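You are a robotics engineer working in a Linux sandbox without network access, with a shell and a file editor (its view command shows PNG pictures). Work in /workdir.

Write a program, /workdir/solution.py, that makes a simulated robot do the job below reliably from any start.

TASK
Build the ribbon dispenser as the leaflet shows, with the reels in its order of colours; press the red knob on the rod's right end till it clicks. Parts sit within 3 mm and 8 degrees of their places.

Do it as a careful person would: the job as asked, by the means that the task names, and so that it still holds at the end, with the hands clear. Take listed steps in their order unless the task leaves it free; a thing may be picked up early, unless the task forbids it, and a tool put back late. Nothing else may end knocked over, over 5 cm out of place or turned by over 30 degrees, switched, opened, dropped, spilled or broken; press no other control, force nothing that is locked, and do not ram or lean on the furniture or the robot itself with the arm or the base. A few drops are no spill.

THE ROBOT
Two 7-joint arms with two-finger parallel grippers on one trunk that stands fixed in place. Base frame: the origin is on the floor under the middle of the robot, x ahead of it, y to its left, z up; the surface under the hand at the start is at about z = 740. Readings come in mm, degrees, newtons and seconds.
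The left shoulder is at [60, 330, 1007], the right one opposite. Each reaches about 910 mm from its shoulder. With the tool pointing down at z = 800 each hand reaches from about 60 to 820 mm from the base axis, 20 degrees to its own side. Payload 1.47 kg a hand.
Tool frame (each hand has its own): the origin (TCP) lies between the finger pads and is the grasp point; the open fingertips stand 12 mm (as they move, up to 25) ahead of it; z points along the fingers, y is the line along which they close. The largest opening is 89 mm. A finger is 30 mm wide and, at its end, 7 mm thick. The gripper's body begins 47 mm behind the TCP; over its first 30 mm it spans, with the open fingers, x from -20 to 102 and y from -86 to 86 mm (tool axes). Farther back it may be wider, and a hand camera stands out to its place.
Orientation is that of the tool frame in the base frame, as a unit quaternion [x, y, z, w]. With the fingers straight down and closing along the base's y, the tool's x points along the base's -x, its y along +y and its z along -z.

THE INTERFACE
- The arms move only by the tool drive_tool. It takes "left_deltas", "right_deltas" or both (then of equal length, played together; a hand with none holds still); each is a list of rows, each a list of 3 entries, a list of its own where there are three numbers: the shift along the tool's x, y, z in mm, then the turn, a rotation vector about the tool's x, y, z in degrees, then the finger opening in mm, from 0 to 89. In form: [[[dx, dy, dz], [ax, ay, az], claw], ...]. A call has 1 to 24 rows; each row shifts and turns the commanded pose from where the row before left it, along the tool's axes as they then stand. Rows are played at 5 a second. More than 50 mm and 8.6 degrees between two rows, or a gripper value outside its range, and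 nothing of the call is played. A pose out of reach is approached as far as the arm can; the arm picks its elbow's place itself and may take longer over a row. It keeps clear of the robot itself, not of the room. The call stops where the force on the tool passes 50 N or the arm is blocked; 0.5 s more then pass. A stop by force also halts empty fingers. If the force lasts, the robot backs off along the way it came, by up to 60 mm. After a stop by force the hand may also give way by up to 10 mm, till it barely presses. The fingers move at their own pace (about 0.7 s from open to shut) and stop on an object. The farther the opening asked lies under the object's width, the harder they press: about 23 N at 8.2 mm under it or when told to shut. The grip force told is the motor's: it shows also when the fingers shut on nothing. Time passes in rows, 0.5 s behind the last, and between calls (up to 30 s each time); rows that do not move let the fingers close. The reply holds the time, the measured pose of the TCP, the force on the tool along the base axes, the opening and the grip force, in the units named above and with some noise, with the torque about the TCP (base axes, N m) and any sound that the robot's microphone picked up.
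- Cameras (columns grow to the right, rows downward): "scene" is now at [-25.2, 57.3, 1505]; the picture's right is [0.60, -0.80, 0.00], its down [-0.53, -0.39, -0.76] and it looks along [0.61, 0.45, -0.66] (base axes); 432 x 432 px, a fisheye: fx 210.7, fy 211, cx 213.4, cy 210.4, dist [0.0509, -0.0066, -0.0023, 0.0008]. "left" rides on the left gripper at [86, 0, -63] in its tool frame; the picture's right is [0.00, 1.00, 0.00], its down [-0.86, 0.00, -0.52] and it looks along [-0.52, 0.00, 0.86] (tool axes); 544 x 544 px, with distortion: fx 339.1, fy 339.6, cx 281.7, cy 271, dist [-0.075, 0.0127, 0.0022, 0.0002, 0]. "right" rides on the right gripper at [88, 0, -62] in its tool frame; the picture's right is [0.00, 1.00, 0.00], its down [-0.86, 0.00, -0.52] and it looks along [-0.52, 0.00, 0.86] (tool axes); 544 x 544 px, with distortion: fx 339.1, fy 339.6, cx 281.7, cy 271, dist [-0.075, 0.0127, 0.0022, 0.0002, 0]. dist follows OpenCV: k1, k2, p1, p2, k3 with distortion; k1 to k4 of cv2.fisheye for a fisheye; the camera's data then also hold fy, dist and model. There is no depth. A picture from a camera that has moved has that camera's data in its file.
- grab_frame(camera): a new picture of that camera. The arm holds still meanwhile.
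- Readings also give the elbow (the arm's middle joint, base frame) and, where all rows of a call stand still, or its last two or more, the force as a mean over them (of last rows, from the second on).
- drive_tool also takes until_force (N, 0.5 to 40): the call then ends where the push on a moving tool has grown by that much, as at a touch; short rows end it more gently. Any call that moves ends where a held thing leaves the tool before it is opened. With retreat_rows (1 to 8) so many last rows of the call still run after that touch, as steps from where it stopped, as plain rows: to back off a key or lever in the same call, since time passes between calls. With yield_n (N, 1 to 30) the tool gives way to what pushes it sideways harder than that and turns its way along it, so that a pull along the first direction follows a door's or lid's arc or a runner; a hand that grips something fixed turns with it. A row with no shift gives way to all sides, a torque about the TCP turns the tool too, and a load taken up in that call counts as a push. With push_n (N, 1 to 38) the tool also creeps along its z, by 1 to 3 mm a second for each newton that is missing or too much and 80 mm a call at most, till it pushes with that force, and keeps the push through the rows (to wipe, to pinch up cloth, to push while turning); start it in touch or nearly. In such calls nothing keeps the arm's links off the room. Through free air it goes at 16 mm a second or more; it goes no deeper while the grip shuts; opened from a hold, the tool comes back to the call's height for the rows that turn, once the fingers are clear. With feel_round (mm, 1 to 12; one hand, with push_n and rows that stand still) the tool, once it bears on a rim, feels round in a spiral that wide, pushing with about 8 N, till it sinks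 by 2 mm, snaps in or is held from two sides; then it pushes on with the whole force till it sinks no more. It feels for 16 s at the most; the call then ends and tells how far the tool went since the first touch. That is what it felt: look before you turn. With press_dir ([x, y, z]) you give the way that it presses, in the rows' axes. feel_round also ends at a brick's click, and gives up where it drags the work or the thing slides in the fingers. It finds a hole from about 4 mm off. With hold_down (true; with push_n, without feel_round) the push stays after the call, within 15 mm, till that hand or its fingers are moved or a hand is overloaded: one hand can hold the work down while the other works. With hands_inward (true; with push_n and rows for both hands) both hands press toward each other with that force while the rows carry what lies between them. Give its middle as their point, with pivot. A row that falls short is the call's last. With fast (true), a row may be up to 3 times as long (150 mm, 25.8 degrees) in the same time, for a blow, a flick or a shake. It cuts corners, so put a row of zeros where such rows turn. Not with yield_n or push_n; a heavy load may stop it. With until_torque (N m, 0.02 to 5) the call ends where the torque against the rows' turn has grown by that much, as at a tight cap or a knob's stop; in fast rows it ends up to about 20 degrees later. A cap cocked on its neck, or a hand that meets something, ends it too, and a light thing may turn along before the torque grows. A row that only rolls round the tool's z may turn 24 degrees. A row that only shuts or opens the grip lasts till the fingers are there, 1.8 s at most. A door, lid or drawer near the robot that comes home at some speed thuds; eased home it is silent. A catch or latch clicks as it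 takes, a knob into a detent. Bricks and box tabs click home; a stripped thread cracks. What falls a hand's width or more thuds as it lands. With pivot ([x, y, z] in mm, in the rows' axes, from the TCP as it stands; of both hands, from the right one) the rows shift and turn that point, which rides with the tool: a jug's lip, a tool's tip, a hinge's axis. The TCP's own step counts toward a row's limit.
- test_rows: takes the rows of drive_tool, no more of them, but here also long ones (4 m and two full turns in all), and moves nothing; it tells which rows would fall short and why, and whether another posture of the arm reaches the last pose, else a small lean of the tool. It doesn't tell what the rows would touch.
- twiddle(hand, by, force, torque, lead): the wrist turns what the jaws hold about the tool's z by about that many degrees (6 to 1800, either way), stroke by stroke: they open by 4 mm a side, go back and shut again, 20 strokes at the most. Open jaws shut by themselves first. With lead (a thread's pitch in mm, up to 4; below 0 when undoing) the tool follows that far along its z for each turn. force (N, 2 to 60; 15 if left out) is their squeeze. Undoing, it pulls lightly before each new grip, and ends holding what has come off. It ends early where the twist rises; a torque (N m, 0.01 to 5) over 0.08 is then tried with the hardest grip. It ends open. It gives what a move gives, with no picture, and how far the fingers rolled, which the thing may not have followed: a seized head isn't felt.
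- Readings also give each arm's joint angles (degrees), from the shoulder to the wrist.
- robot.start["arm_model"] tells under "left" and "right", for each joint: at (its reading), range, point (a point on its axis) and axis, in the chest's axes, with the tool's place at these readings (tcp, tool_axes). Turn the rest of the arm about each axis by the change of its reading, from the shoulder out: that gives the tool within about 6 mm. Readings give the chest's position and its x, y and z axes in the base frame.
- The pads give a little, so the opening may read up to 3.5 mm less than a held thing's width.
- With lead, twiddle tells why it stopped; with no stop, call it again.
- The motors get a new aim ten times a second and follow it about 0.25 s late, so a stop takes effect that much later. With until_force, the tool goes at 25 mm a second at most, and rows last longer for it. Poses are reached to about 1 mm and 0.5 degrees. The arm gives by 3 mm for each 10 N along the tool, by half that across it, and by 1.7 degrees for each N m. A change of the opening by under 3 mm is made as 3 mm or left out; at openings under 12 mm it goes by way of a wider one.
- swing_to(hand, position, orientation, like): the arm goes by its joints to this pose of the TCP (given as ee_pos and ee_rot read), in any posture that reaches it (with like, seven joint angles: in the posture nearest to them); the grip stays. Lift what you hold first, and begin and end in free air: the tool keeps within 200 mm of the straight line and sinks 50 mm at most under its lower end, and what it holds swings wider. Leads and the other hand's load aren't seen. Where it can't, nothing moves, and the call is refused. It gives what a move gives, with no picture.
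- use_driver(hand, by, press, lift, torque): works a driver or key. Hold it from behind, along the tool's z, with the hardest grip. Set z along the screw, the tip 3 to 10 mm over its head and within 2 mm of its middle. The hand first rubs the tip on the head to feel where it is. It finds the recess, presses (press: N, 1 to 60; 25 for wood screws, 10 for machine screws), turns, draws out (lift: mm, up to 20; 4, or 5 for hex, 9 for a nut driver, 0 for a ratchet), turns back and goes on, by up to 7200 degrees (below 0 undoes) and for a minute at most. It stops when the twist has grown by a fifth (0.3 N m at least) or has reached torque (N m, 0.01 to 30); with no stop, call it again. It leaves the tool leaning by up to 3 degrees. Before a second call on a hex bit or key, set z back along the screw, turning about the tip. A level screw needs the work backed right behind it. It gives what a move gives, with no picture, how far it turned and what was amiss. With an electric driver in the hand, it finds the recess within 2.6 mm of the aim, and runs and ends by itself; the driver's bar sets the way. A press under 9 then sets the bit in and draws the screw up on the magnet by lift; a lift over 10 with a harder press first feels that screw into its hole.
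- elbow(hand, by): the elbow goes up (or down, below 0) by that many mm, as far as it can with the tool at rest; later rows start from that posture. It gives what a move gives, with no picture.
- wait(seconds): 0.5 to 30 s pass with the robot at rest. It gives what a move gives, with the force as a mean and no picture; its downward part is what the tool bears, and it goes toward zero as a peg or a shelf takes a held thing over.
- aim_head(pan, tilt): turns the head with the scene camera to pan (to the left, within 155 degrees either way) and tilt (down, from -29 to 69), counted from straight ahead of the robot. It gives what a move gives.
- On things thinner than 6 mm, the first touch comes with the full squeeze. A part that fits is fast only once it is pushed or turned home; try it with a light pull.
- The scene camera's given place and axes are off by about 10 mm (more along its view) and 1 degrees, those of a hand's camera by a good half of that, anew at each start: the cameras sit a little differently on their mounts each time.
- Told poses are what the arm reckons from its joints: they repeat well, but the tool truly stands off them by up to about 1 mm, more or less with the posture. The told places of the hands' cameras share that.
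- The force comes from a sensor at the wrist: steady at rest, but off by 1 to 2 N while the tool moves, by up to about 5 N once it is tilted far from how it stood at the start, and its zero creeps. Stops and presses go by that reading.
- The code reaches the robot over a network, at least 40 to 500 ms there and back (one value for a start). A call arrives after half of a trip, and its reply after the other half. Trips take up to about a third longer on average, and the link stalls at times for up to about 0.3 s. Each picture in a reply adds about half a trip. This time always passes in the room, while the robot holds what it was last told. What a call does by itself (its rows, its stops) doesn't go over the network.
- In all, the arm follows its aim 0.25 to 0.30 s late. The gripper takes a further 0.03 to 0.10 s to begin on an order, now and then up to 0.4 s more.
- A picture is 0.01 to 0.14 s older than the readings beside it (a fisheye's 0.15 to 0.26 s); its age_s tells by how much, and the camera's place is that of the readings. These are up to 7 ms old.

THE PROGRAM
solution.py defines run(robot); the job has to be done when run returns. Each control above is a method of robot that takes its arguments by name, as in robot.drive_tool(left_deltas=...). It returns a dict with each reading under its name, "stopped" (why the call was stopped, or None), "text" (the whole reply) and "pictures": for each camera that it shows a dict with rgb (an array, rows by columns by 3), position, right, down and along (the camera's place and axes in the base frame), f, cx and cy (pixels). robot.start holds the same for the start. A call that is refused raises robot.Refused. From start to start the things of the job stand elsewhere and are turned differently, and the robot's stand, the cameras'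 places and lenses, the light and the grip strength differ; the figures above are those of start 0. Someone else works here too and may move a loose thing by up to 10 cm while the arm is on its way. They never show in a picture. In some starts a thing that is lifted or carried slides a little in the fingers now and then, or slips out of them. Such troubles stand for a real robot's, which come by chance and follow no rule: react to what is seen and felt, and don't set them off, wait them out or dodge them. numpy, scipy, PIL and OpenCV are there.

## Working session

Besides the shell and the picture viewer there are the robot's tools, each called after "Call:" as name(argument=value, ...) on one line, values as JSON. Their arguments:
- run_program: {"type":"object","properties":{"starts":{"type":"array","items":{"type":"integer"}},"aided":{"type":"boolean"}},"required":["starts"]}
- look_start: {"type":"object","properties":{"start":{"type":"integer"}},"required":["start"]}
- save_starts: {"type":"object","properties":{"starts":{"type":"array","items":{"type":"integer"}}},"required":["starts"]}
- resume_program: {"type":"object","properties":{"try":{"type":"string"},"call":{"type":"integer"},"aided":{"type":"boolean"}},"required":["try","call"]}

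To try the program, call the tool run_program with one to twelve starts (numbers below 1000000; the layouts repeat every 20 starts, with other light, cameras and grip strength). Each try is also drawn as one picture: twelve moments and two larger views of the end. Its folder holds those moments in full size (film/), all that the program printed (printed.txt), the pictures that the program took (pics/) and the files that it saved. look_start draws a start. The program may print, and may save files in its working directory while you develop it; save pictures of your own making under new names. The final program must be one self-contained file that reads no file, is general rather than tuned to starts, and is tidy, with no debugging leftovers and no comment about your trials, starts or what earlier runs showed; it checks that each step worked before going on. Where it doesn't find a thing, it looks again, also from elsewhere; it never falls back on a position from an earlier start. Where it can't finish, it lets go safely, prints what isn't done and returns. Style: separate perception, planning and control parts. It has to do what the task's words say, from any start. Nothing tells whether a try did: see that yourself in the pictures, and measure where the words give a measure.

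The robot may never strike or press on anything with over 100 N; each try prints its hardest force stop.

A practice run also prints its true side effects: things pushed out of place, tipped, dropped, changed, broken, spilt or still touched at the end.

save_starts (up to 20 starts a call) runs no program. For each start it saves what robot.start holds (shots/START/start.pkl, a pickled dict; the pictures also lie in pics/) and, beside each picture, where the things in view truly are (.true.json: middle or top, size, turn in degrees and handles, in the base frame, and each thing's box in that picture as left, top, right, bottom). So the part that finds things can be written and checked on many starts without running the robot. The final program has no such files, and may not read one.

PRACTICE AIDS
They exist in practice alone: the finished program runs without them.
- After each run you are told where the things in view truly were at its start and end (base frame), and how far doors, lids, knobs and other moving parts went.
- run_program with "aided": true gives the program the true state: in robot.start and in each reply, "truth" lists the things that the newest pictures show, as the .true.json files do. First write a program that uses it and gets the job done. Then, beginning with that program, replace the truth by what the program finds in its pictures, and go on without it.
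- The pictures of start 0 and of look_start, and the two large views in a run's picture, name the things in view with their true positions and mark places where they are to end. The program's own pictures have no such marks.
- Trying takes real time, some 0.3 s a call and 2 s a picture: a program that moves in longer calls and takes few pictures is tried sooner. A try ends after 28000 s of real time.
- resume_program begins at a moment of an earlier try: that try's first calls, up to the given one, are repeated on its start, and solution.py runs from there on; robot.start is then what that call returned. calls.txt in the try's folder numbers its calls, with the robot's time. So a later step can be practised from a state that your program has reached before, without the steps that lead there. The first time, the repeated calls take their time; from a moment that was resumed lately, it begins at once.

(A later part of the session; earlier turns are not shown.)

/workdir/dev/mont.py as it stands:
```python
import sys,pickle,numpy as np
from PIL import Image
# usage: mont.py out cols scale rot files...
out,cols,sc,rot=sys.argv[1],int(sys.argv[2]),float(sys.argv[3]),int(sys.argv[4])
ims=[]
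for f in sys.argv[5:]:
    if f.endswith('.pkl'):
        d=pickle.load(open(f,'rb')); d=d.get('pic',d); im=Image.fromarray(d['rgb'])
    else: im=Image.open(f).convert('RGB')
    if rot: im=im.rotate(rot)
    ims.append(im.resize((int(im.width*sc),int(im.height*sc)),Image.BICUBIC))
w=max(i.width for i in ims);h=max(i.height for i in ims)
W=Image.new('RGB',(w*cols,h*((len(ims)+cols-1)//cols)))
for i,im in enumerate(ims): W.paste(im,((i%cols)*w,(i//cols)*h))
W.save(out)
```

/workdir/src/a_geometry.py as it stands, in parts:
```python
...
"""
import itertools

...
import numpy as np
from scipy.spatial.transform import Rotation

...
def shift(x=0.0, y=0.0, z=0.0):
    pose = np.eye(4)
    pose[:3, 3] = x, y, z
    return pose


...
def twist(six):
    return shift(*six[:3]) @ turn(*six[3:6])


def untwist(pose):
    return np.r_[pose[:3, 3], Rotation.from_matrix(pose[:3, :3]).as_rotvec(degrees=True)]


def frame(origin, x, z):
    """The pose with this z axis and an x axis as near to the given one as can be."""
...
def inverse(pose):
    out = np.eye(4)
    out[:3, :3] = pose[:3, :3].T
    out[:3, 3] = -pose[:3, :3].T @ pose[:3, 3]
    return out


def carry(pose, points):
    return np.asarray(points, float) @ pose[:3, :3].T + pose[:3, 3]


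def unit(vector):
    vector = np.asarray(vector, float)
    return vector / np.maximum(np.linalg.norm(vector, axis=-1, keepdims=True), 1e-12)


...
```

View /workdir/pics/b.png

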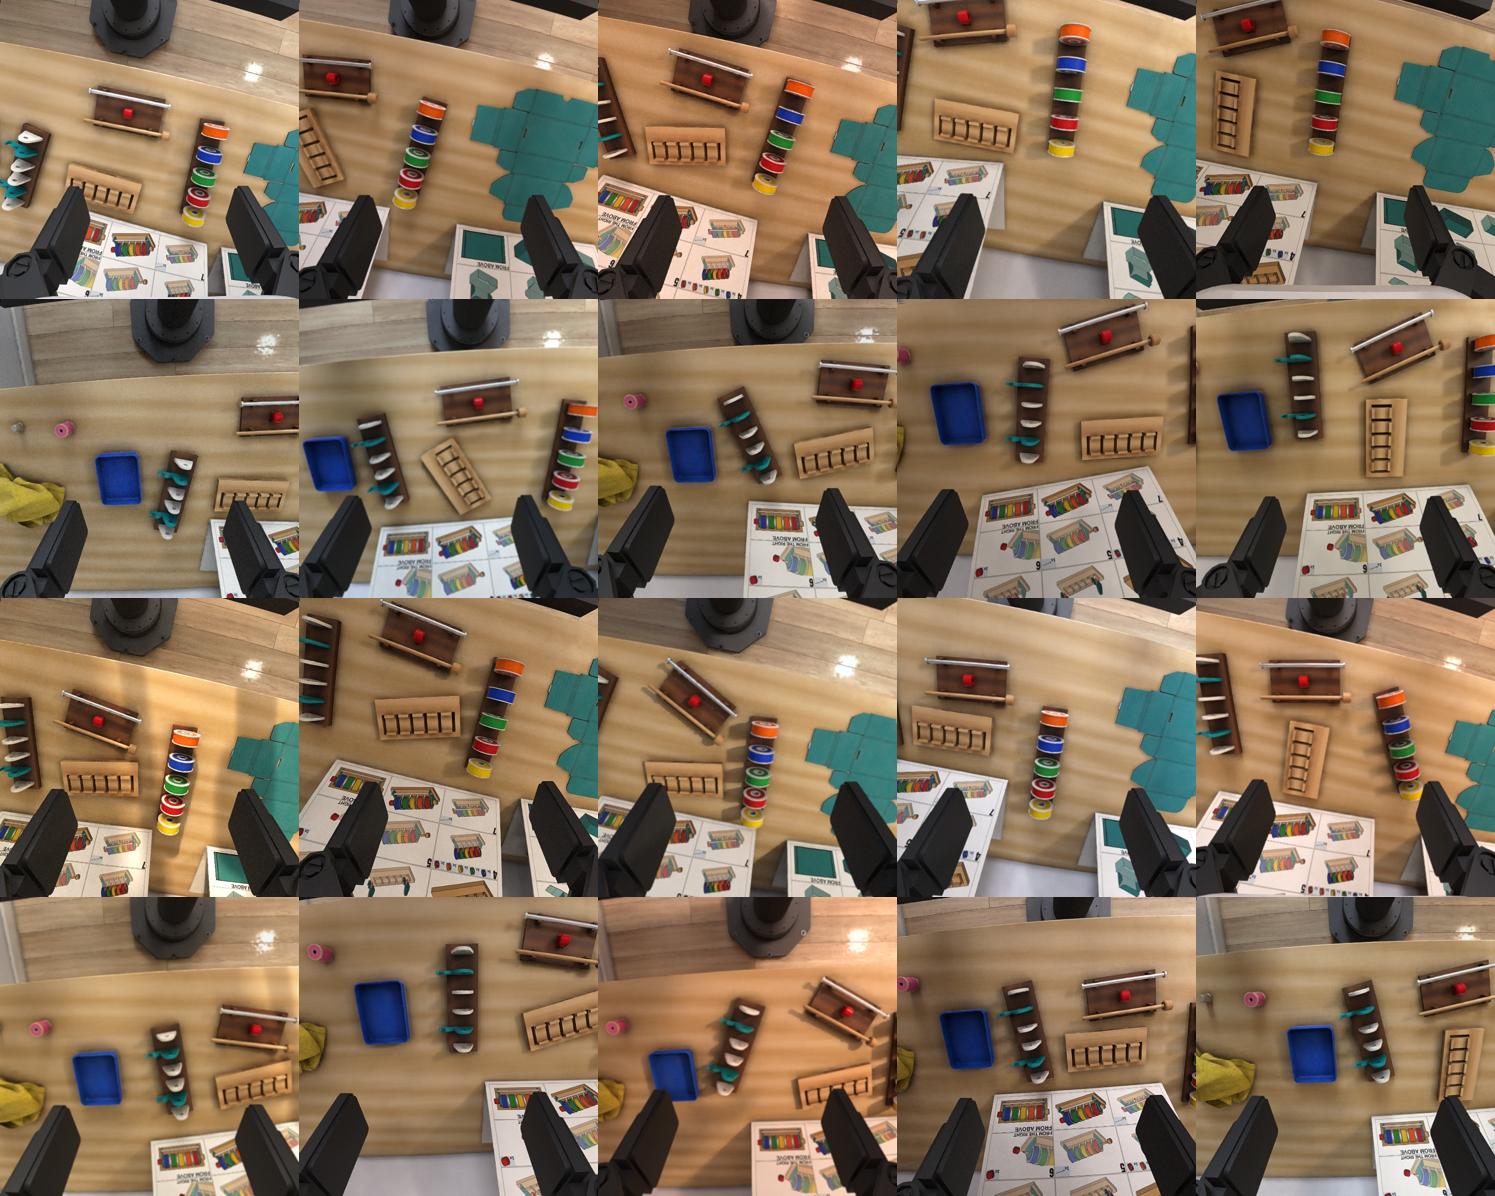

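```bash
cd /workdir; cat dev/fit1.py; python3 - <<'E'
import pickle,numpy as np
exec(open('src/a_geometry.py').read())
np.set_printoptions(precision=2,suppress=True)
for f in('dev/cal1_1.pkl','dev/cal2_1.pkl'):
    m,l=pickle.load(open(f,'rb'))[:2]
    print({h:untwist(m[h]) for h in m},l)
E
python3 dev/mont.py pics/a.png 2 1.5 0 runs/006_start1/g0_l.pkl runs/006_start1/g89_l.pkl; ls runs/006_start1
```

```text
exec(open('/workdir/dev/fitcore.py').read())
use_tool=int(sys.argv[1])
mount={'left':Link(twist([-5.7,1.66,0.88,-0.013,-0.088,0.567]),[10,10,10,1,1,1]),'right':Link(twist([6.98,-1.41,5.16,-0.378,0.273,0.213]),[10,10,10,1,1,1])}
lens={h:Lens([1,3,3,1]) for h in mount}
views=[]
for f in sorted(glob.glob('runs/005_start1/*.pkl')):
    d=pickle.load(open(f,'rb')); n=f.split('/')[-1][:-4]; h='left' if n[0]=='l' else 'right'
    T=toolpose(d['reply'],h) if use_tool else campose(d['pic'])@inverse(NOM)
    v=View(d['pic'],lens[h],Link(T,[.5,.5,.5,.1,.1,.1]),Link(NOM),mount[h],name=n)
    v.mask=~(cv2.dilate(((d['pic']['rgb'].max(2)<70)&(np.arange(544)[:,None]>320)&(np.abs(np.arange(544)-272)>75)).astype(np.uint8),np.ones((9,9)))>0)
    views.append(v)
M=dict(board=Model(board,'top pitch sw sl sy rx r0 r1'.split()),cheek=Model(plate,'sh R hr ab n0 n1 nb at ar aj'.split(),arm=True),div=Model(plate,'sh R hr t w'.split()),reel=Model(reel,'fl rr o i b h R'.split()),rod=Model(rod,'r R hl c0 q0 c1 q1 tc tr h'.split()),knob=Model(knob,'h R c0 q0 c1 q1 b'.split()),bar=Model(bar,'h r R f'.split()),
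  hp=Model(block,['top'],L=112,W=32,top=12),hr=Model(block,['top'],L=128,W=28,top=8),hk=Model(block,['top'],L=75,W=45,top=6))
at=lambda x,y,z,a:shift(x,y,z)@turn(z=a)
FL=[3,3,.01,.01,.01,2]
B=[Body(M['board'],Link(at(543,64,740,-71),FL)),Body(M['hp'],Link(at(469,-134,740,6),FL)),Body(M['hr'],Link(at(518,273,740,-10),FL)),Body(M['hk'],Link(at(386,90,740,-76),FL))]
for x,y in((375,-144),(450,-136),(488,-131),(563,-123)): B.append(Body(M['div'],Link(at(x,y,744,6),[2,2,.01,.5,3,1])))
for x,y in((414,-155),(527,-142)): B.append(Body(M['cheek'],Link(at(x,y,744,6)@shift(y=15),[2,2,.01,.5,3,1])))
for x,y in((412,292),(465,282),(518,273),(571,263),(625,254)): B.append(Body(M['reel'],Link(at(x,y,778,-10),[2,2,1,.01,1,1])))
for k,p in(('rod',(417,101,764)),('bar',(356,83,764)),('knob',(387,90,759))): B.append(Body(M[k],Link(at(*p,-76),[2,2,1,.01,1,1])))
fit(views,B,(6,4,3))
obs=fit(views,B,(4,3,3,2,2,2),dims=True)
for h in mount: print(h,untwist(mount[h].pose),lens[h].x)
for k,m in M.items(): print(k,{a:round(float(m.kw[a]),2) for a in m.free})
E=np.array([untwist(v.chain[0].pose@inverse(v.chain[0].mean)@shift(*v.chain[0].mean[:3,3]))-np.r_[v.chain[0].mean[:3,3],0,0,0] for v in views])
print('rms',np.sqrt((E**2).mean(0)))
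if len(sys.argv)>2:
  for v,e in zip(views,E): print(v.name,e)
  for b in B: T=chainpose(b.chain); print(T[:3,3],round(yaw_of(T),2),T[:3,2])
  V={v.name:v for v in views}
  Image.fromarray(np.vstack([np.hstack([draw(V[k],obs,2,(60,0,500,400)) for k in r]) for r in(('rb3','rk1'),('rp3','l2'))])).save('pics/a.png')
pickle.dump(({h:mount[h].pose for h in mount},{h:lens[h].x for h in mount}),open('dev/cal1_%d.pkl'%use_tool,'wb'))
{'left': array([-5.17,  1.42,  0.93,  0.02, -0.21,  0.74]), 'right': array([ 6.83, -1.23,  4.23, -0.3 ,  0.29,  0.28])} {'left': array([-0.16,  0.63, -0.6 ,  0.02]), 'right': array([-0.05, -0.78, -0.96,  0.02])}
{'left': array([-5.39,  1.9 , -0.34, -0.11, -0.23,  0.74]), 'right': array([ 7.08, -1.36,  4.43, -0.24,  0.33,  0.28])} {'left': array([ 0.14,  0.12,  0.2 , -0.03]), 'right': array([-0.24, -0.29, -1.49,  0.01])}
calls.txt
film
film.png
g0_l.pkl
g0_r.pkl
g22_l.pkl
g22_r.pkl
g56_l.pkl
g56_r.pkl
g89_l.pkl
g89_r.pkl
p0_above.pkl
p0_after.pkl
p0_in.pkl
p0_l0.pkl
p0_l1.pkl
p0_l2.pkl
p0_open.pkl
p0_own.pkl
p0_shut.pkl
p1_above.pkl
p1_after.pkl
p1_in.pkl
p1_l0.pkl
p1_l1.pkl
p1_l2.pkl
p1_open.pkl
p1_own.pkl
p1_shut.pkl
pics
printed.txt
solution.py
```

View /workdir/pics/a.png

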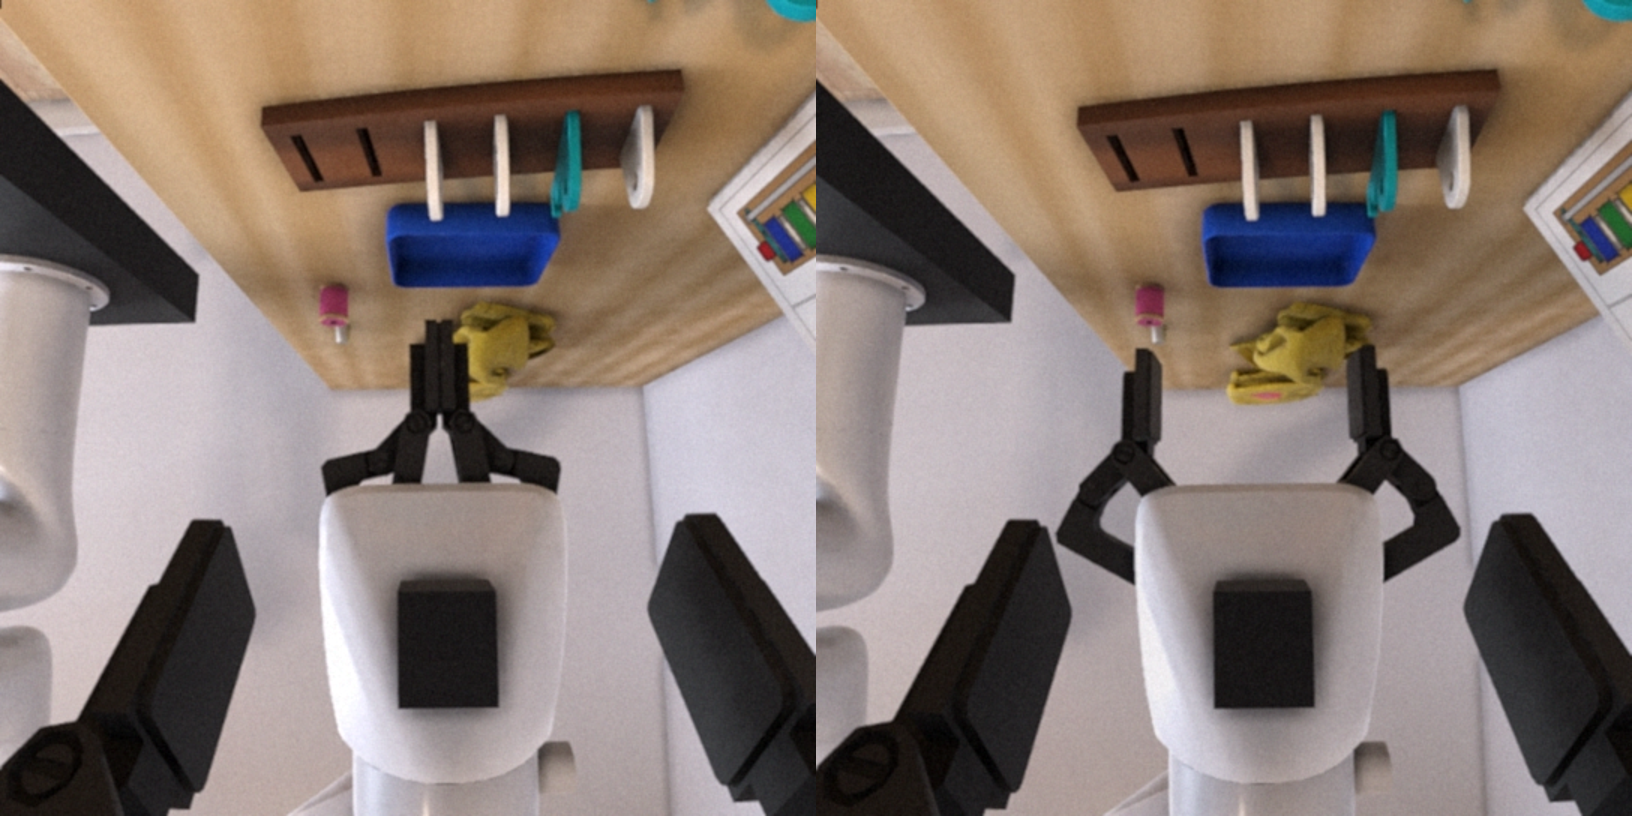

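```bash
cd /workdir; cat > src/b_models.py <<'E'


# ---------------------------------------------------------------------------
# Models: the shapes of the things, and of the hand
# ---------------------------------------------------------------------------

PITCH = 31.0          # from slot to slot on the board
SLOT_Y = 11.0         # the slots lie this far behind the board's middle
SLOT_FLOOR = 4.0
BOARD_TOP = 14.0
RIB_TOP = 21.0
AXLE_Z = 44.0         # the rod's height over the table
CHEEK_FACE = 80.5     # the cheeks' outer faces, from the board's middle
BAR_Y, BAR_Z = -31.0, 27.0
ROD_HALF = 96.5
ROD_NECK = -80.5      # where the rod's head meets its shaft
KNOB_HALF = 9.5
FINGER_HALF = 16.0    # half a finger's width


class Box:
    """A box between two corners, given in the frame pose."""

    def __init__(self, low, high, pose=np.eye(4)):
        self.low, self.high = np.minimum(low, high).astype(float), np.maximum(low, high).astype(float)
        self.pose = pose

    def at(self, pose, margin=0.0):
        return Box(self.low - margin, self.high + margin, pose @ self.pose)

    def gap(self, points):
        """How far the points are outside; below zero, inside."""
        local = carry(inverse(self.pose), points)
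        over = np.maximum(self.low - local, local - self.high)
        return np.linalg.norm(np.maximum(over, 0.0), axis=-1) + np.minimum(over.max(axis=-1), 0.0)

    def crossing(self, points, eye):
        """Where the lines from the points to the eye enter and leave the box, and their ways."""
        back = inverse(self.pose)
        points = carry(back, points)
        way = carry(back, eye) - points
        length = np.linalg.norm(way, axis=1)
        way = way / length[:, None] + 1e-9
        a, b = (self.low - points) / way, (self.high - points) / way
        enter = np.maximum(np.minimum(a, b).max(axis=1), 0.6)
        return enter, np.minimum(np.maximum(a, b).min(axis=1), length), way

    def hides(self, points, eye):
        enter, leave, _ = self.crossing(points, eye)
        return leave > enter

    def lattice(self, spacing):
        axes = [np.linspace(a, b, int(np.ceil((b - a) / spacing)) + 1) for a, b in zip(self.low, self.high)]
        return np.stack(np.meshgrid(*axes), axis=-1).reshape(-1, 3)

    def skin(self, spacing):
        points = self.lattice(spacing)
        outside = (np.isclose(points, self.low) | np.isclose(points, self.high)).any(axis=1)
        return carry(self.pose, points[outside])


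class Shape:
    """A rigid shape: its creases, its solid, boxes that enclose it, and its flanks if it is round about x."""

    def __init__(self, creases, solid, boxes, flanks=()):
        self.solid, self.boxes, self.flanks = solid, boxes, flanks
        self.hull = Box(np.min([box.low for box in boxes], axis=0), np.max([box.high for box in boxes], axis=0))
        self.middle = (self.hull.low + self.hull.high) / 2
        samples = [self.sample(crease) for crease in creases]
        self.points, self.tangents = (np.vstack(column) for column in zip(*samples))
        lattice = self.hull.lattice(2.0)
        steps = np.vstack([np.eye(3), -np.eye(3)]) * 1.5
        deep = np.all([solid(*(lattice + step).T) & (self.hull.gap(lattice + step) < 0) for step in steps], axis=0)
        self.core = np.random.default_rng(0).permutation(lattice[deep])[:300]
        self.skin = np.vstack([box.skin(6.0) for box in boxes])

    @staticmethod
    def sample(line, spacing=2.0):
        line = np.asarray(line, float)
        legs = np.diff(line, axis=0)
        run = np.r_[0.0, np.cumsum(np.linalg.norm(legs, axis=1))]
        count = max(1, int(run[-1] / spacing))
        at = (np.arange(count) + 0.5) / count * run[-1]
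        leg = np.searchsorted(run, at) - 1
        return line[leg] + unit(legs[leg]) * (at - run[leg])[:, None], unit(legs[leg])

    def edges(self, eye):
        """Points on the creases and on the outline seen from the eye, with their tangents."""
        samples = [(self.points, self.tangents)]
        distance, side = np.hypot(eye[1], eye[2]), np.arctan2(eye[2], eye[1])
        for (x0, r0), (x1, r1) in self.flanks:
            share = (r0 + (r1 - r0) / (x1 - x0) * (eye[0] - x0)) / max(distance, 1e-6)
            if abs(share) < 1:
                for angle in side + np.arccos(share) * np.array([-1, 1]):
                    c, s = np.cos(angle), np.sin(angle)
                    samples.append(self.sample([(x0, r0 * c, r0 * s), (x1, r1 * c, r1 * s)]))
        return tuple(np.vstack(column) for column in zip(*samples))

    def hides(self, points, eye):
        enter, leave, way = self.hull.crossing(points, eye)
        hidden = leave > enter
        depth = enter[hidden, None] + (leave - enter)[hidden, None] * np.linspace(0.03, 0.99, 28) ** 1.4
        probes = points[hidden, None] + way[hidden, None] * depth[..., None]
        hidden[hidden] = self.solid(*np.moveaxis(probes, -1, 0)).any(axis=1)
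        return hidden


def rectangle(x0, x1, y0, y1, z):
    corners = [(x0, y0, z), (x1, y0, z), (x1, y1, z), (x0, y1, z)]
    return [[corners[i - 1], corners[i]] for i in range(4)]


def circle(x, radius, z=0.0):
    angle = np.linspace(0, 2 * np.pi, 73)
    return np.column_stack([np.full(73, x), radius * np.cos(angle), z + radius * np.sin(angle)])


def board_shape():
    """x runs from left to right, y to the back, z up from the table."""
    creases = rectangle(-92, 92, -45, 45, BOARD_TOP)
    for x in PITCH * (np.arange(6) - 2.5):
        creases += rectangle(x - 3.5, x + 3.5, SLOT_Y - 22.5, SLOT_Y + 22.5, BOARD_TOP)
    for x, side in itertools.product(PITCH * (np.arange(5) - 2), (-1, 1)):
        creases += rectangle(x - 11, x + 11, SLOT_Y + 16 * side, SLOT_Y + 22 * side, RIB_TOP)

    def solid(x, y, z):
        u, v = np.abs(x - PITCH * np.clip(np.round(x / PITCH), -2, 2)), np.abs(y - SLOT_Y)
        slot = (np.abs(u - PITCH / 2) < 3.6) & (v < 22.6)
        rib = (u < 10.9) & (v > 16.1) & (v < 21.9) & (z < RIB_TOP - 0.1)
        return (z < BOARD_TOP - 0.1) & (np.abs(x) < 91.9) & (np.abs(y) < 44.9) & ~slot | rib

    return Shape(creases, solid, [Box([-92, -45, 0], [92, 45, BOARD_TOP]),
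                                  Box([-73, SLOT_Y - 22, BOARD_TOP], [73, SLOT_Y + 22, RIB_TOP])])


def holder_shape(x, y, top, posts):
    def solid(a, b, c):
        return (np.abs(a) < x - 0.1) & (np.abs(b) < y - 0.1) & (c < top - 0.1)

    return Shape(rectangle(-x, x, -y, y, top) + rectangle(-x, x, -y, y, 0.0), solid,
                 [Box([-x, -y, 0], [x, y, top])] + posts)


def plate_shape(arm):
    """A divider, or with its arm toward -y a cheek. x runs through it, z up from the middle of its foot."""
    first = np.arctan2(-26, 22) + np.arccos(14 / np.hypot(26, 22))
    angle = np.linspace(first, np.pi - first, 25)
    arc = np.column_stack([14 * np.cos(angle), 40 + 14 * np.sin(angle)])
    rest = [(-22, 14), (-22, 0)]
    boxes = [Box([-3, -22, 0], [3, 22, 24]), Box([-3, -19, 24], [3, 19, 36]), Box([-3, -15, 36], [3, 15, 54])]
    if arm:
        rest = [(-19.8, 21.7), (-29.5, 29.3), (-37.4, 29.3), (-37.4, 19), (-46.6, 19), (-46.6, 29.3),
                (-52, 29.3), (-52, 10.6), (-22, 10.6), (-22, 0)]
        boxes.append(Box([-3, -52, 10.6], [3, -19, 29.3]))
    corners = [arc[-1], *rest, (22, 0), (22, 14), arc[0]]
    creases = [[(-2.9, *corner), (2.9, *corner)] for corner in rest[1:] + [(22, 0)]]
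    for x in (-2.9, 2.9):
        creases += [[(x, *a), (x, *b)] for a, b in zip(corners, corners[1:])]
        creases += [np.column_stack([np.full(len(arc), x), arc]), circle(x, 5, 40)]
    face = np.zeros((560, 760), np.uint8)
    cv2.fillPoly(face, [np.round((np.vstack([arc, corners[1:-1]]) + [53, 1]) * 10).astype(np.int32)], 1)
    cv2.circle(face, (530, 410), 50, 0, -1)
    face = cv2.erode(face, np.ones((5, 5))) > 0

    def solid(x, y, z):
        row, column = np.clip(z * 10 + 10.5, 0, 559).astype(int), np.clip(y * 10 + 530.5, 0, 759).astype(int)
        return face[row, column] & (np.abs(x) < 2.8)

    return Shape(creases, solid, boxes)


def round_shape(profile, rings, flanks, boxes, bore=0.0):
    """A shape that is round about x; profile and rings are pairs of x and radius."""
    xs, radii = np.array(profile, float).T

    def solid(x, y, z):
        radius = np.hypot(y, z)
        return (radius < np.interp(x, xs, radii) - 0.12) & (radius >= bore) & (x > xs[0] + 0.1) & (x < xs[-1] - 0.1)

    return Shape([circle(*ring) for ring in rings], solid, [Box([a, -r, -r], [b, r, r]) for a, b, r in boxes], flanks)


def reel_shape():
    profile = [(-11, 28), (-9.5, 28), (-9.49, 26.5), (9.49, 26.5), (9.5, 28), (11, 28)]
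    rings = [(x, r) for x in (-11, 11) for r in (28, 22, 12, 7)] + profile[2:4]
    shape = round_shape(profile, rings, [profile[2:4]], [(-11, 11, 28)], bore=7.1)
    shape.boxes = [Box([-11, -y, -z], [11, y, z]) for y, z in ((28, 10), (26, 20), (20, 26), (10, 28))]
    shape.skin = np.vstack([circle(x, 28)[::3] for x in (-11, 0, 11)])
    return shape


def rod_shape():
    """The head lies toward -x."""
    profile = [(-96.5, 8), (-93.5, 11), (-82, 11), (ROD_NECK, 9.5), (ROD_NECK + 0.01, 4), (94, 4), (ROD_HALF, 2)]
    return round_shape(profile, profile, [profile[i:i + 2] for i in (0, 1, 4, 5)],
                       [(-ROD_HALF, ROD_NECK, 11), (ROD_NECK, ROD_HALF, 4)])


def knob_shape():
    """The bore opens toward -x."""
    profile = [(-KNOB_HALF, 9), (-7.5, 11), (6.5, 11), (KNOB_HALF, 8)]
    return round_shape(profile, profile + [(-KNOB_HALF, 5.2)], [profile[1:3], profile[2:4]],
                       [(-KNOB_HALF, KNOB_HALF, 11)])


def bar_shape():
    profile = [(-86.5, 6.5), (-83.5, 6.5), (-83.49, 3.8), (83.49, 3.8), (83.5, 6.5), (86.5, 6.5)]
    return round_shape(profile, profile[:2] + profile[4:], [profile[i:i + 2] for i in (0, 2, 4)],
                       [(-86.5, -83.5, 6.5), (-83.5, 83.5, 4), (83.5, 86.5, 6.5)])


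def fingers_shape():
    """The dark outline that the open fingers show to their own camera, in the tool frame."""
    creases, boxes = [], []
    for side in (-1, 1):
        inner, outer = 45.2 * side, 52.1 * side
        creases += [[(-16, inner, 6.8), (-16, inner, -22.8)], [(-12, inner, 10.8), (12, inner, 10.8)],
                    [(16, outer, 7.2), (16, outer, -4.8)], [(14, 47.2 * side, 11.4), (14, 50.7 * side, 11.4)]]
        boxes.append(Box([-16, inner, -30], [16, outer, 11.4]))
    return Shape(creases, lambda x, y, z: np.zeros(np.shape(x), bool), boxes)


SHAPES = {
    "board": board_shape(),
    "reel holder": holder_shape(128, 28, 8, [Box([-122, -24, 8], [122, 24, 15])]),
    "plate holder": holder_shape(112, 32, 14, []),
    "rod holder": holder_shape(75, 45, 8, [Box([x, y, 8], [x + 16, y + 22, 25]) for x in (-60, 44) for y in (-43, 21)]),
    "cheek": plate_shape(arm=True),
    "divider": plate_shape(arm=False),
    "reel": reel_shape(),
    "rod": rod_shape(),
    "knob": knob_shape(),
    "bar": bar_shape(),
    "fingers": fingers_shape(),
}

# The seats of each holder: the kinds of part that a seat may hold, and the seat's place.
SEATS = {
    "reel holder": [(("reel",), shift(54.0 * (i - 2), 0, 38)) for i in range(5)],
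    "plate holder": [(("divider", "cheek"), shift(37.6 * (i - 2.5), 0, 4)) for i in range(6)],
    "rod holder": [(("rod",), shift(0, 32, 24)), (("knob",), shift(0, 0, 19)), (("bar",), shift(0, -32, 24))],
}


def fingertip(opening):
    """How far the fingertips stand ahead of the TCP."""
    return np.sqrt(55.0 ** 2 - (opening / 2 - 8.9) ** 2) - 30.9


def hand_boxes(opening):
    """Boxes that enclose a hand, in its tool frame: first the fingers, last the camera and the wrist."""
    tip, half = fingertip(opening), opening / 2
    boxes = []
    for y0, y1, z0, z1, x in ((half, half + 7.5, tip - 10, tip, FINGER_HALF),
                              (half, half + 12.5, tip - 42, tip - 10, FINGER_HALF),
                              (half - 6, half + 20, tip - 58, tip - 38, 18),
                              (0, max(50, half + 40), -80, tip - 54, 18)):
        boxes += [Box([-x, y0 * side, z0], [x, y1 * side, z1]) for side in (-1, 1)]
    return boxes + [Box([-38, -52, -165], [38, 52, -47]), Box([-66, -21, -136], [-38, 21, -84]),
                    Box([38, -26, -110], [106, 26, -47]), Box([-52, -52, -300], [52, 52, -165])]
E
cat > src/c_sight.py <<'E'


# ---------------------------------------------------------------------------
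# Perception, first half: pictures, and fitting shapes to their edges
# ---------------------------------------------------------------------------

HANDS = ("left", "right")
CAMERA_MOUNT = frame([86.5, 0.0, -62.8], [0, 1, 0], [-0.5165, 0.0, 0.8563])


class Link:
    """A pose that a fit may change. It is expected at mean, give or take spread (three shifts, three turns)."""

    def __init__(self, pose=np.eye(4), spread=(0, 0, 0, 0, 0, 0)):
        self.pose, self.mean, self.spread = pose, pose, np.array(spread, float)

    def strayed(self):
        return untwist(inverse(self.mean) @ self.pose)

    def nudge(self, step):
        self.pose = self.pose @ twist(step)


class Lens:
    """How a lens departs from its data: focal length (per cent), centre (pixels), distortion (per cent)."""

    def __init__(self):
        self.error, self.spread = np.zeros(4), np.array([0.3, 1.5, 1.5, 0.1])

    def strayed(self):
        return self.error

    def nudge(self, step):
        self.error = self.error + step


def pose_of(chain):
    return functools.reduce(np.matmul, [link.pose for link in chain])


class Thing:
    """A thing and its pose on its parent, which is another thing or a hand."""

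    def __init__(self, kind, parent, pose, spread):
        self.kind, self.shape, self.colour = kind, SHAPES.get(kind), None
        self.put(parent, pose, spread)

    def put(self, parent, pose, spread):
        self.parent, self.link = parent, Link(pose, spread)

    def chain(self, tools):
        if self.parent in HANDS:
            return tools[self.parent] + [self.link]
        return (self.parent.chain(tools) if self.parent else []) + [self.link]

    def pose(self, tools=None):
        return pose_of(self.chain(tools))


def edge_field(image):
    """For each pixel the way of its edge as cosine and sine of twice the angle, scaled by how clear the edge is."""
    smooth = cv2.GaussianBlur(image.astype(np.float32), (0, 0), 0.8)
    gx, gy = (cv2.Sobel(smooth, cv2.CV_32F, *order, scale=0.125) for order in ((1, 0), (0, 1)))
    field = cv2.GaussianBlur(np.dstack([(gx * gx - gy * gy).sum(axis=2), 2 * (gx * gy).sum(axis=2)]), (0, 0), 0.8)
    return field / (np.linalg.norm(field, axis=2, keepdims=True) + 60.0)


def doubled(directions):
    x, y = np.moveaxis(directions, -1, 0)
    return np.stack([x * x - y * y, 2 * x * y], axis=-1)


def pick(image, pixels):
    """The image's values at an array of rows by columns of pixels."""
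    return cv2.remap(image, pixels.astype(np.float32), None, cv2.INTER_LINEAR)


class View:
    """A picture of a hand's camera, with the chains of links that lead to both tools as they then stood."""

    def __init__(self, picture, hand, mount, lens, tools, openings):
        self.picture, self.hand, self.lens, self.tools, self.openings = picture, hand, lens, tools, openings
        self.chain = tools[hand] + [mount]
        self.rgb = np.ascontiguousarray(picture["rgb"])
        self.light = cv2.GaussianBlur(self.rgb.astype(np.float32) ** 2 / 255, (0, 0), 0.6)
        self.field = edge_field(self.rgb)

    @property
    def eye(self):
        return pose_of(self.chain)[:3, 3]

    def project(self, points, lens_step=0.0):
        data, error = self.picture, self.lens.error + lens_step
        k1, k2, p1, p2, k3 = data["dist"]
        x, y, z = np.moveaxis(carry(inverse(pose_of(self.chain)), points), -1, 0)
        x, y = x / np.maximum(z, 1e-3), y / np.maximum(z, 1e-3)
        rr = np.minimum(x * x + y * y, 4.0)
        radial = 1 + rr * (k1 + error[3] / 100 + rr * (k2 + rr * k3))
        u = x * radial + 2 * p1 * x * y + p2 * (rr + 2 * x * x)
        v = y * radial + p1 * (rr + 2 * y * y) + 2 * p2 * x * y
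        zoom = 1 + error[0] / 100
        pixels = np.stack([u * data["f"] * zoom + data["cx"] + error[1],
                           v * data["fy"] * zoom + data["cy"] + error[2]], axis=-1)
        return np.where(rr[..., None] < 4.0, pixels, -100.0)

    def shows(self, points, things=(), hands=HANDS):
        """Which points lie in the picture, with none of these things and hands before them."""
        pixels, eye = self.project(points), self.eye
        seen = np.all((pixels > 4) & (pixels < np.array(self.rgb.shape[1::-1]) - 5), axis=1)
        for hand in hands:
            boxes = hand_boxes(self.openings[hand])
            for box in boxes[:-2] if hand == self.hand else boxes:
                seen[seen] = ~box.at(pose_of(self.tools[hand]), 0.7).hides(points[seen], eye)
        for thing in things:
            back = inverse(thing.pose(self.tools))
            seen[seen] = ~thing.shape.hides(carry(back, points[seen]), carry(back, eye))
        return seen

    def colours(self, points):
        """Hue (degrees), saturation and brightness (0 to 1) where the points appear."""
        return hsv(pick(self.rgb, self.project(points).reshape(-1, 1, 2)))[:, 0]

    def flatten(self, points):
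        """The picture laid on a grid of points, and where on it something is seen."""
        coarse = points[::3, ::3]
        seen = self.shows(coarse.reshape(-1, 3)).reshape(coarse.shape[:2]).astype(np.uint8)
        seen = cv2.resize(cv2.erode(seen, np.ones((3, 3))), points.shape[1::-1], interpolation=cv2.INTER_NEAREST)
        return pick(self.rgb, self.project(points)), seen > 0


def hsv(rgb):
    return cv2.cvtColor(rgb.astype(np.float32) / 255, cv2.COLOR_RGB2HSV)


class Trace:
    """The edge points of a thing that a view ought to show."""

    def __init__(self, view, thing, others):
        self.view, self.thing, self.chain = view, thing, thing.chain(view.tools)
        pose = pose_of(self.chain)
        points, tangents = thing.shape.edges(carry(inverse(pose), view.eye))
        if thing.kind == "fingers":
            seen = view.shows(carry(pose, points), hands=()) & (thing.parent == view.hand)
        else:
            seen = view.shows(carry(pose, points), {thing, *others})
        self.points, self.tangents = points[seen], tangents[seen]
        self.trust = np.ones(len(self.points))

    def project(self, poses=None):
        """The points in the base frame and in the picture, and the edges' normals there."""
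        poses = pose_of(self.chain) if poses is None else poses
        turned = np.swapaxes(poses[..., :3, :3], -1, -2)
        points = self.points @ turned + poses[..., None, :3, 3]
        pixels = self.view.project(points)
        along = unit(self.view.project(points + 0.2 * self.tangents @ turned) - pixels)
        return points, pixels, along[..., ::-1] * [-1, 1]

    def measure(self, reach):
        """How far the picture's edges lie off the points along the normals, and how clear they are."""
        _, pixels, normals = self.project()
        steps = np.arange(-reach - 1, reach + 1.01, 0.5)
        line = pixels[:, None] + steps[None, :, None] * normals[:, None]
        along = (normals[:, ::-1] * [1, -1])[:, None]
        light = np.mean([pick(self.view.light, line + side * along) for side in (-1.2, 0, 1.2)], axis=0)
        slope = np.linalg.norm(light[:, 2:] - light[:, :-2], axis=2)
        shade = np.sqrt(255 * np.maximum(light, 0))
        contrast = np.linalg.norm(shade[:, 2:] - shade[:, :-2], axis=2)
        peak = (slope[:, 1:-1] >= slope[:, :-2]) & (slope[:, 1:-1] > slope[:, 2:])
        merit = peak * slope[:, 1:-1] * np.exp(-2 * (steps[2:-2] / reach) ** 2)
        row, best = np.arange(len(pixels)), merit.argmax(axis=1) + 1
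        before, top, after = slope[row, best - 1], slope[row, best], slope[row, best + 1]
        offset = steps[best + 1] + 0.25 * (before - after) / np.minimum(before - 2 * top + after, -1e-6)
        clear = np.clip((contrast[row, best] - 3) / 12, 0, 1) * peak.any(axis=1)
        return np.clip(offset, -reach, reach), clear * self.trust

    def support(self, poses=None):
        """How much edge of the right way the picture has under each point."""
        _, pixels, normals = self.project(poses)
        field = pick(self.view.field, pixels.reshape(-1, len(self.points), 2)).reshape(pixels.shape)
        return (field * doubled(normals)).sum(axis=-1)

    def jacobian(self, columns, width):
        points, pixels, normals = self.project()

        def rate(moved):
            return ((moved - pixels) * normals).sum(axis=1) / 0.1

        pull = np.column_stack([rate(self.view.project(points + 0.1 * axis)) for axis in np.eye(3)])
        rows = np.zeros((len(points), width))
        for chain, sign in ((self.chain, 1), (self.view.chain, -1)):
            for depth, link in enumerate(chain):
                if link in columns:
                    pose = pose_of(chain[:depth + 1])
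                    local = pull @ pose[:3, :3]
                    lever = np.radians(np.cross(carry(inverse(pose), points), local))
                    rows[:, columns[link]] += sign * np.hstack([local, lever])
        if self.view.lens in columns:
            rows[:, columns[self.view.lens]] = np.column_stack(
                [rate(self.view.project(points, 0.1 * axis)) for axis in np.eye(4)])
        return rows


def traces_of(views, things, others):
    """The traces of the things in the views. Edges that run close beside others are hardly trusted."""
    found = []
    for view in views:
        traces = [trace for trace in (Trace(view, thing, others) for thing in things) if len(trace.points) > 2]
        if not traces:
            continue
        _, pixels, normals = (np.vstack(column) for column in zip(*(trace.project() for trace in traces)))
        a, b = cKDTree(pixels).query_pairs(5, output_type="ndarray").T
        across = np.abs(((pixels[a] - pixels[b]) * normals[a]).sum(axis=1))
        crowded = (np.abs((normals[a] * normals[b]).sum(axis=1)) > 0.95) & (across > 0.7) & (across < 3)
        trust = np.ones(len(pixels))
        trust[np.r_[a[crowded], b[crowded]]] = 0.1
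        for trace, share in zip(traces, np.split(trust, np.cumsum([len(trace.points) for trace in traces]))):
            trace.trust = share
        found += traces
    return found


def fit(traces, free, reaches):
    """Changes the free links and lenses till the traces lie on the pictures' edges, seeking ever nearer."""
    if not traces:
        return
    free = list(dict.fromkeys(free))
    ends = np.cumsum([len(item.spread) for item in free])
    columns = {item: slice(end - len(item.spread), end) for item, end in zip(free, ends)}
    stiffness = 1 / np.maximum(np.concatenate([item.spread for item in free]), 1e-4) ** 2
    for reach in reaches:
        offset, clear = (np.concatenate(column) for column in zip(*(trace.measure(reach) for trace in traces)))
        rows = np.vstack([trace.jacobian(columns, ends[-1]) for trace in traces])
        strayed = np.concatenate([item.strayed() for item in free])
        step = np.zeros(ends[-1])
        for scale in reach / np.array([2.0, 3.0, 4.0, 4.0]):
            weighted = rows.T * (clear / (1 + ((offset - rows @ step) / scale) ** 2) ** 2)
            step = np.linalg.solve(weighted @ rows + np.diag(stiffness), weighted @ offset - stiffness * strayed)
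        for item in free:
            item.nudge(step[columns[item]])


def sweep(traces, link, spans, steps):
    """Sets the link to the pose on a grid about it (six spans and steps) where the traces have most support."""
    axes = [np.arange(-int(span / step), int(span / step) + 1) * step for span, step in zip(spans, steps)]
    sixes = np.array(list(itertools.product(*axes)), float)
    moves = np.tile(np.eye(4), (len(sixes), 1, 1))
    moves[:, :3, :3], moves[:, :3, 3] = Rotation.from_rotvec(sixes[:, 3:], degrees=True).as_matrix(), sixes[:, :3]
    support = -0.01 * np.linalg.norm(sixes / np.maximum(spans, 1e-6), axis=1)
    total = sum(len(trace.points) for trace in traces)
    for trace in traces:
        few = copy.copy(trace)
        stride = max(1, total // 250)
        few.points, few.tangents = trace.points[::stride], trace.tangents[::stride]
        if link in trace.chain:
            pivot = pose_of(trace.chain[:trace.chain.index(link) + 1])
            poses = pivot @ moves @ inverse(pivot) @ pose_of(trace.chain)
        else:
            pivot = pose_of(trace.view.chain)
            poses = pivot @ np.linalg.inv(moves) @ inverse(pivot) @ pose_of(trace.chain)
        support += few.support(poses).sum(axis=1) * stride / total
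    link.nudge(sixes[support.argmax()])


def agreement(traces):
    """The share of the traces' points that lie on an edge of the picture."""
    hits = total = 0.0
    for trace in traces:
        offset, clear = trace.measure(2.5)
        hits += (np.minimum(clear * 2, trace.trust) * (np.abs(offset) < 0.8) * (trace.support() > 0.1)).sum()
        total += trace.trust.sum()
    return hits / (total + 10)
E
sed -i 's/^import itertools$/import copy\nimport functools\nimport itertools/; s/^from scipy.spatial.transform import Rotation/from scipy.spatial import cKDTree\nfrom scipy.spatial.transform import Rotation/' src/a_geometry.py
cat > dev/lib.py <<'E'
import sys,pickle,glob,time,os
for _f in sorted(glob.glob('/workdir/src/[a-y]_*.py')): exec(compile(open(_f).read(),_f,'exec'))
from PIL import Image
np.set_printoptions(precision=2,suppress=True,linewidth=200)
def toolpose(r,h):
    T=shift(*r[h+'_ee_pos']); T[:3,:3]=Rotation.from_quat(r[h+'_ee_rot']).as_matrix(); return T
def draw(v,traces,sc=2,rot=True):
    im=cv2.resize(v.rgb,None,fx=sc,fy=sc,interpolation=cv2.INTER_CUBIC)
    for t in traces:
        if t.view is v and len(t.points)>2:
            off,w=t.measure(2.5); _,uv,_=t.project()
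            for p,o,c in zip(uv,off,w):
                cv2.circle(im,tuple(np.round((p+.5)*sc-.5).astype(int).tolist()),1 if sc>1.5 else 0,(0,255,0) if abs(o)<.8 and c>.3 else (255,0,255) if c>.3 else (0,160,255),-1)
    return np.ascontiguousarray(im[::-1,::-1]) if rot else im
def tile(ims,cols,out='/workdir/pics/a.png'):
    h=max(i.shape[0] for i in ims); w=max(i.shape[1] for i in ims); W=np.zeros((h*((len(ims)+cols-1)//cols),w*cols,3),np.uint8)
    for k,i in enumerate(ims): W[k//cols*h:k//cols*h+i.shape[0],k%cols*w:k%cols*w+i.shape[1]]=i
    Image.fromarray(W).save(out)
def truth_of(s):
    T={}
    for f in sorted(glob.glob(f'/workdir/data/s{s}/[lr]?.pkl')):
        for t in pickle.load(open(f,'rb'))['truth']: T[(t['name'],round(t['centre'][0]),round(t['centre'][1]))]=t
    return list(T.values())
E
cat > dev/t1.py <<'E'
exec(open('/workdir/dev/lib.py').read())
ims=[]
for s in range(20):
    for h in HANDS:
        mount=Link(CAMERA_MOUNT,[6,6,6,.5,.5,.5]); lens=Lens(); views=[]
        for k in range(4):
            d=pickle.load(open(f'data/s{s}/{h[0]}{k}.pkl','rb')); r=d['reply']
            views.append(View(d['pic'],h,mount,lens,{g:[Link(toolpose(r,g))] for g in HANDS},{g:r[g+'_gripper_width'] for g in HANDS}))
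        F=Thing('fingers',h,np.eye(4),[0]*6); t0=time.time()
        tr=traces_of(views[:2],[F],[]); sweep(tr,mount,[15,15,18,0,0,0],[1.25,1.25,2,1,1,1]); a=mount.strayed()
        tr=traces_of(views,[F],[]); fit(tr,[mount],(5,4,3,2,2))
        print(s,h,a[:3],mount.strayed(),round(agreement(tr),2),round(time.time()-t0,2),r[h+'_gripper_width'])
        if s<6: ims.append(draw(views[0],tr,1,False)[280:])
tile(ims,3)
E
python3 dev/t1.py
```

```text
0 left [-2.5  5.  12. ] [-2.78  6.27 10.94  0.19  0.11 -0.15] 0.72 0.27 88.7
0 right [ -3.75   8.75 -10.  ] [ -3.26   8.52 -10.8    0.16   0.11   0.21] 0.94 0.21 88.7
1 left [-6.25  1.25  0.  ] [-5.9   2.21 -0.18  0.1  -0.1   0.62] 0.7 0.21 88.8
1 right [ 7.5  -1.25  4.  ] [ 7.34 -0.58  3.89  0.08  0.19  0.25] 0.88 0.2 88.8
2 left [-2.5  -1.25 -4.  ] [-1.76 -0.31 -5.68  0.36 -0.35  0.22] 0.76 0.2 88.7
2 right [ -8.75   3.75 -10.  ] [ -8.79   4.15 -10.97  -0.04  -0.06  -0.02] 0.87 0.2 88.7
3 left [-1.25 -1.25 -2.  ] [-1.31 -0.02 -2.35  0.28 -0.17 -0.32] 0.77 0.21 88.7
3 right [-2.5  -1.25 -2.  ] [-2.83 -0.73 -2.14  0.16 -0.11 -0.32] 0.69 0.21 88.7
4 left [-10.  -0.  -2.] [-9.3  -0.12 -2.76  0.23 -0.03  0.46] 0.85 0.26 88.8
4 right [ -1.25 -10.   -10.  ] [ -1.65  -8.48 -10.68   0.59   0.43   0.33] 0.91 0.21 88.8
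5 left [-11.25   1.25  -8.  ] [-10.12   1.    -7.9    0.05  -0.32   0.3 ] 0.93 0.21 88.9
5 right [  2.5   -1.25 -10.  ] [ 2.51 -0.83 -9.68  0.13 -0.09 -0.23] 0.9 0.21 88.9
6 left [0.   6.25 0.  ] [-0.68  6.52 -0.35  0.18  0.27  0.34] 0.76 0.21 88.9
6 right [1.25 1.25 0.  ] [ 1.7   1.41 -1.03  0.3   0.14  0.48] 0.88 0.22 88.9
7 left [1.25 1.25 0.  ] [ 1.87  2.02 -0.45  0.29 -0.1   0.12] 0.83 0.21 88.7
7 right [ 1.25 -2.5  16.  ] [ 0.87 -1.75 15.57  0.04  0.21  0.16] 0.79 0.21 88.7
8 left [  3.75  -0.   -10.  ] [ 2.97  0.33 -9.58  0.31  0.56  0.54] 0.85 0.25 88.9
8 right [ 0.  -2.5 -2. ] [-0.39 -2.42 -2.    0.1   0.21  0.27] 0.91 0.22 88.9
9 left [ 1.25  5.   -8.  ] [ 1.39  6.08 -9.07  0.16 -0.05 -0.16] 0.93 0.21 88.8
9 right [-1.25  2.5   0.  ] [-0.51  3.24 -1.03  0.2  -0.54 -0.51] 0.71 0.22 88.8
10 left [-2.5  2.5 -8. ] [-2.27  3.04 -7.95  0.47  0.16  0.11] 0.91 0.21 88.8
10 right [ 0.  -7.5 -8. ] [-0.2  -6.25 -7.69  0.32 -0.01 -0.06] 0.93 0.21 88.8
11 left [ 1.25 -2.5  -4.  ] [ 2.11 -1.9  -5.05  0.23 -0.05  0.1 ] 0.92 0.22 88.8
11 right [ 8.75 -2.5  -4.  ] [ 8.23 -1.73 -4.53  0.5   0.28  0.28] 0.73 0.21 88.8
12 left [ 0.  -2.5 -2. ] [ 0.55 -1.85 -3.04  0.16 -0.1  -0.23] 0.78 0.27 88.8
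12 right [ 5.   2.5 -2. ] [ 5.36  2.54 -2.98  0.29 -0.19 -0.61] 0.93 0.22 88.8
13 left [-6.25  0.    6.  ] [-6.19  1.78  6.11  0.61  0.05 -0.55] 0.89 0.21 88.8
13 right [6.25 1.25 2.  ] [ 6.43  2.19  1.73  0.32  0.04 -0.2 ] 0.86 0.21 88.8
14 left [  7.5    1.25 -14.  ] [  7.65   1.18 -14.9   -0.     0.27   0.23] 0.9 0.21 88.8
14 right [ -1.25  -5.   -10.  ] [-0.35 -4.06 -9.99  0.41 -0.32  0.16] 0.93 0.22 88.8
15 left [1.25 2.5  4.  ] [ 1.54  2.92  4.74  0.4  -0.07  0.08] 0.74 0.22 88.8
15 right [-1.25 -6.25  8.  ] [-0.63 -5.53  7.93  0.25 -0.31  0.18] 0.78 0.22 88.8
16 left [-2.5  5.  -2. ] [-3.67  5.27 -3.09  0.37  0.35  0.16] 0.89 0.23 88.8
16 right [6.25 0.   6.  ] [6.04 0.89 6.14 0.46 0.09 0.44] 0.84 0.21 88.8
17 left [0.   6.25 8.  ] [-0.18  6.68  7.12  0.31  0.19  0.29] 0.77 0.21 88.8
17 right [ 2.5 -0.  -2. ] [ 1.84  0.25 -1.52 -0.01  0.21  0.21] 0.75 0.22 88.8
18 left [3.75 1.25 2.  ] [ 4.01  2.42  1.75  0.14 -0.01  0.02] 0.8 0.24 88.8
18 right [-5.  -2.5  6. ] [-4.79 -1.42  4.8   0.58  0.15  0.73] 0.87 0.23 88.8
19 left [ 3.75  5.   -4.  ] [ 2.67  5.76 -3.84  0.32  0.17 -0.52] 0.82 0.22 88.8
19 right [-1.25 -2.5   6.  ] [-1.38 -1.77  6.61  0.02 -0.32 -0.29] 0.86 0.25 88.8
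```

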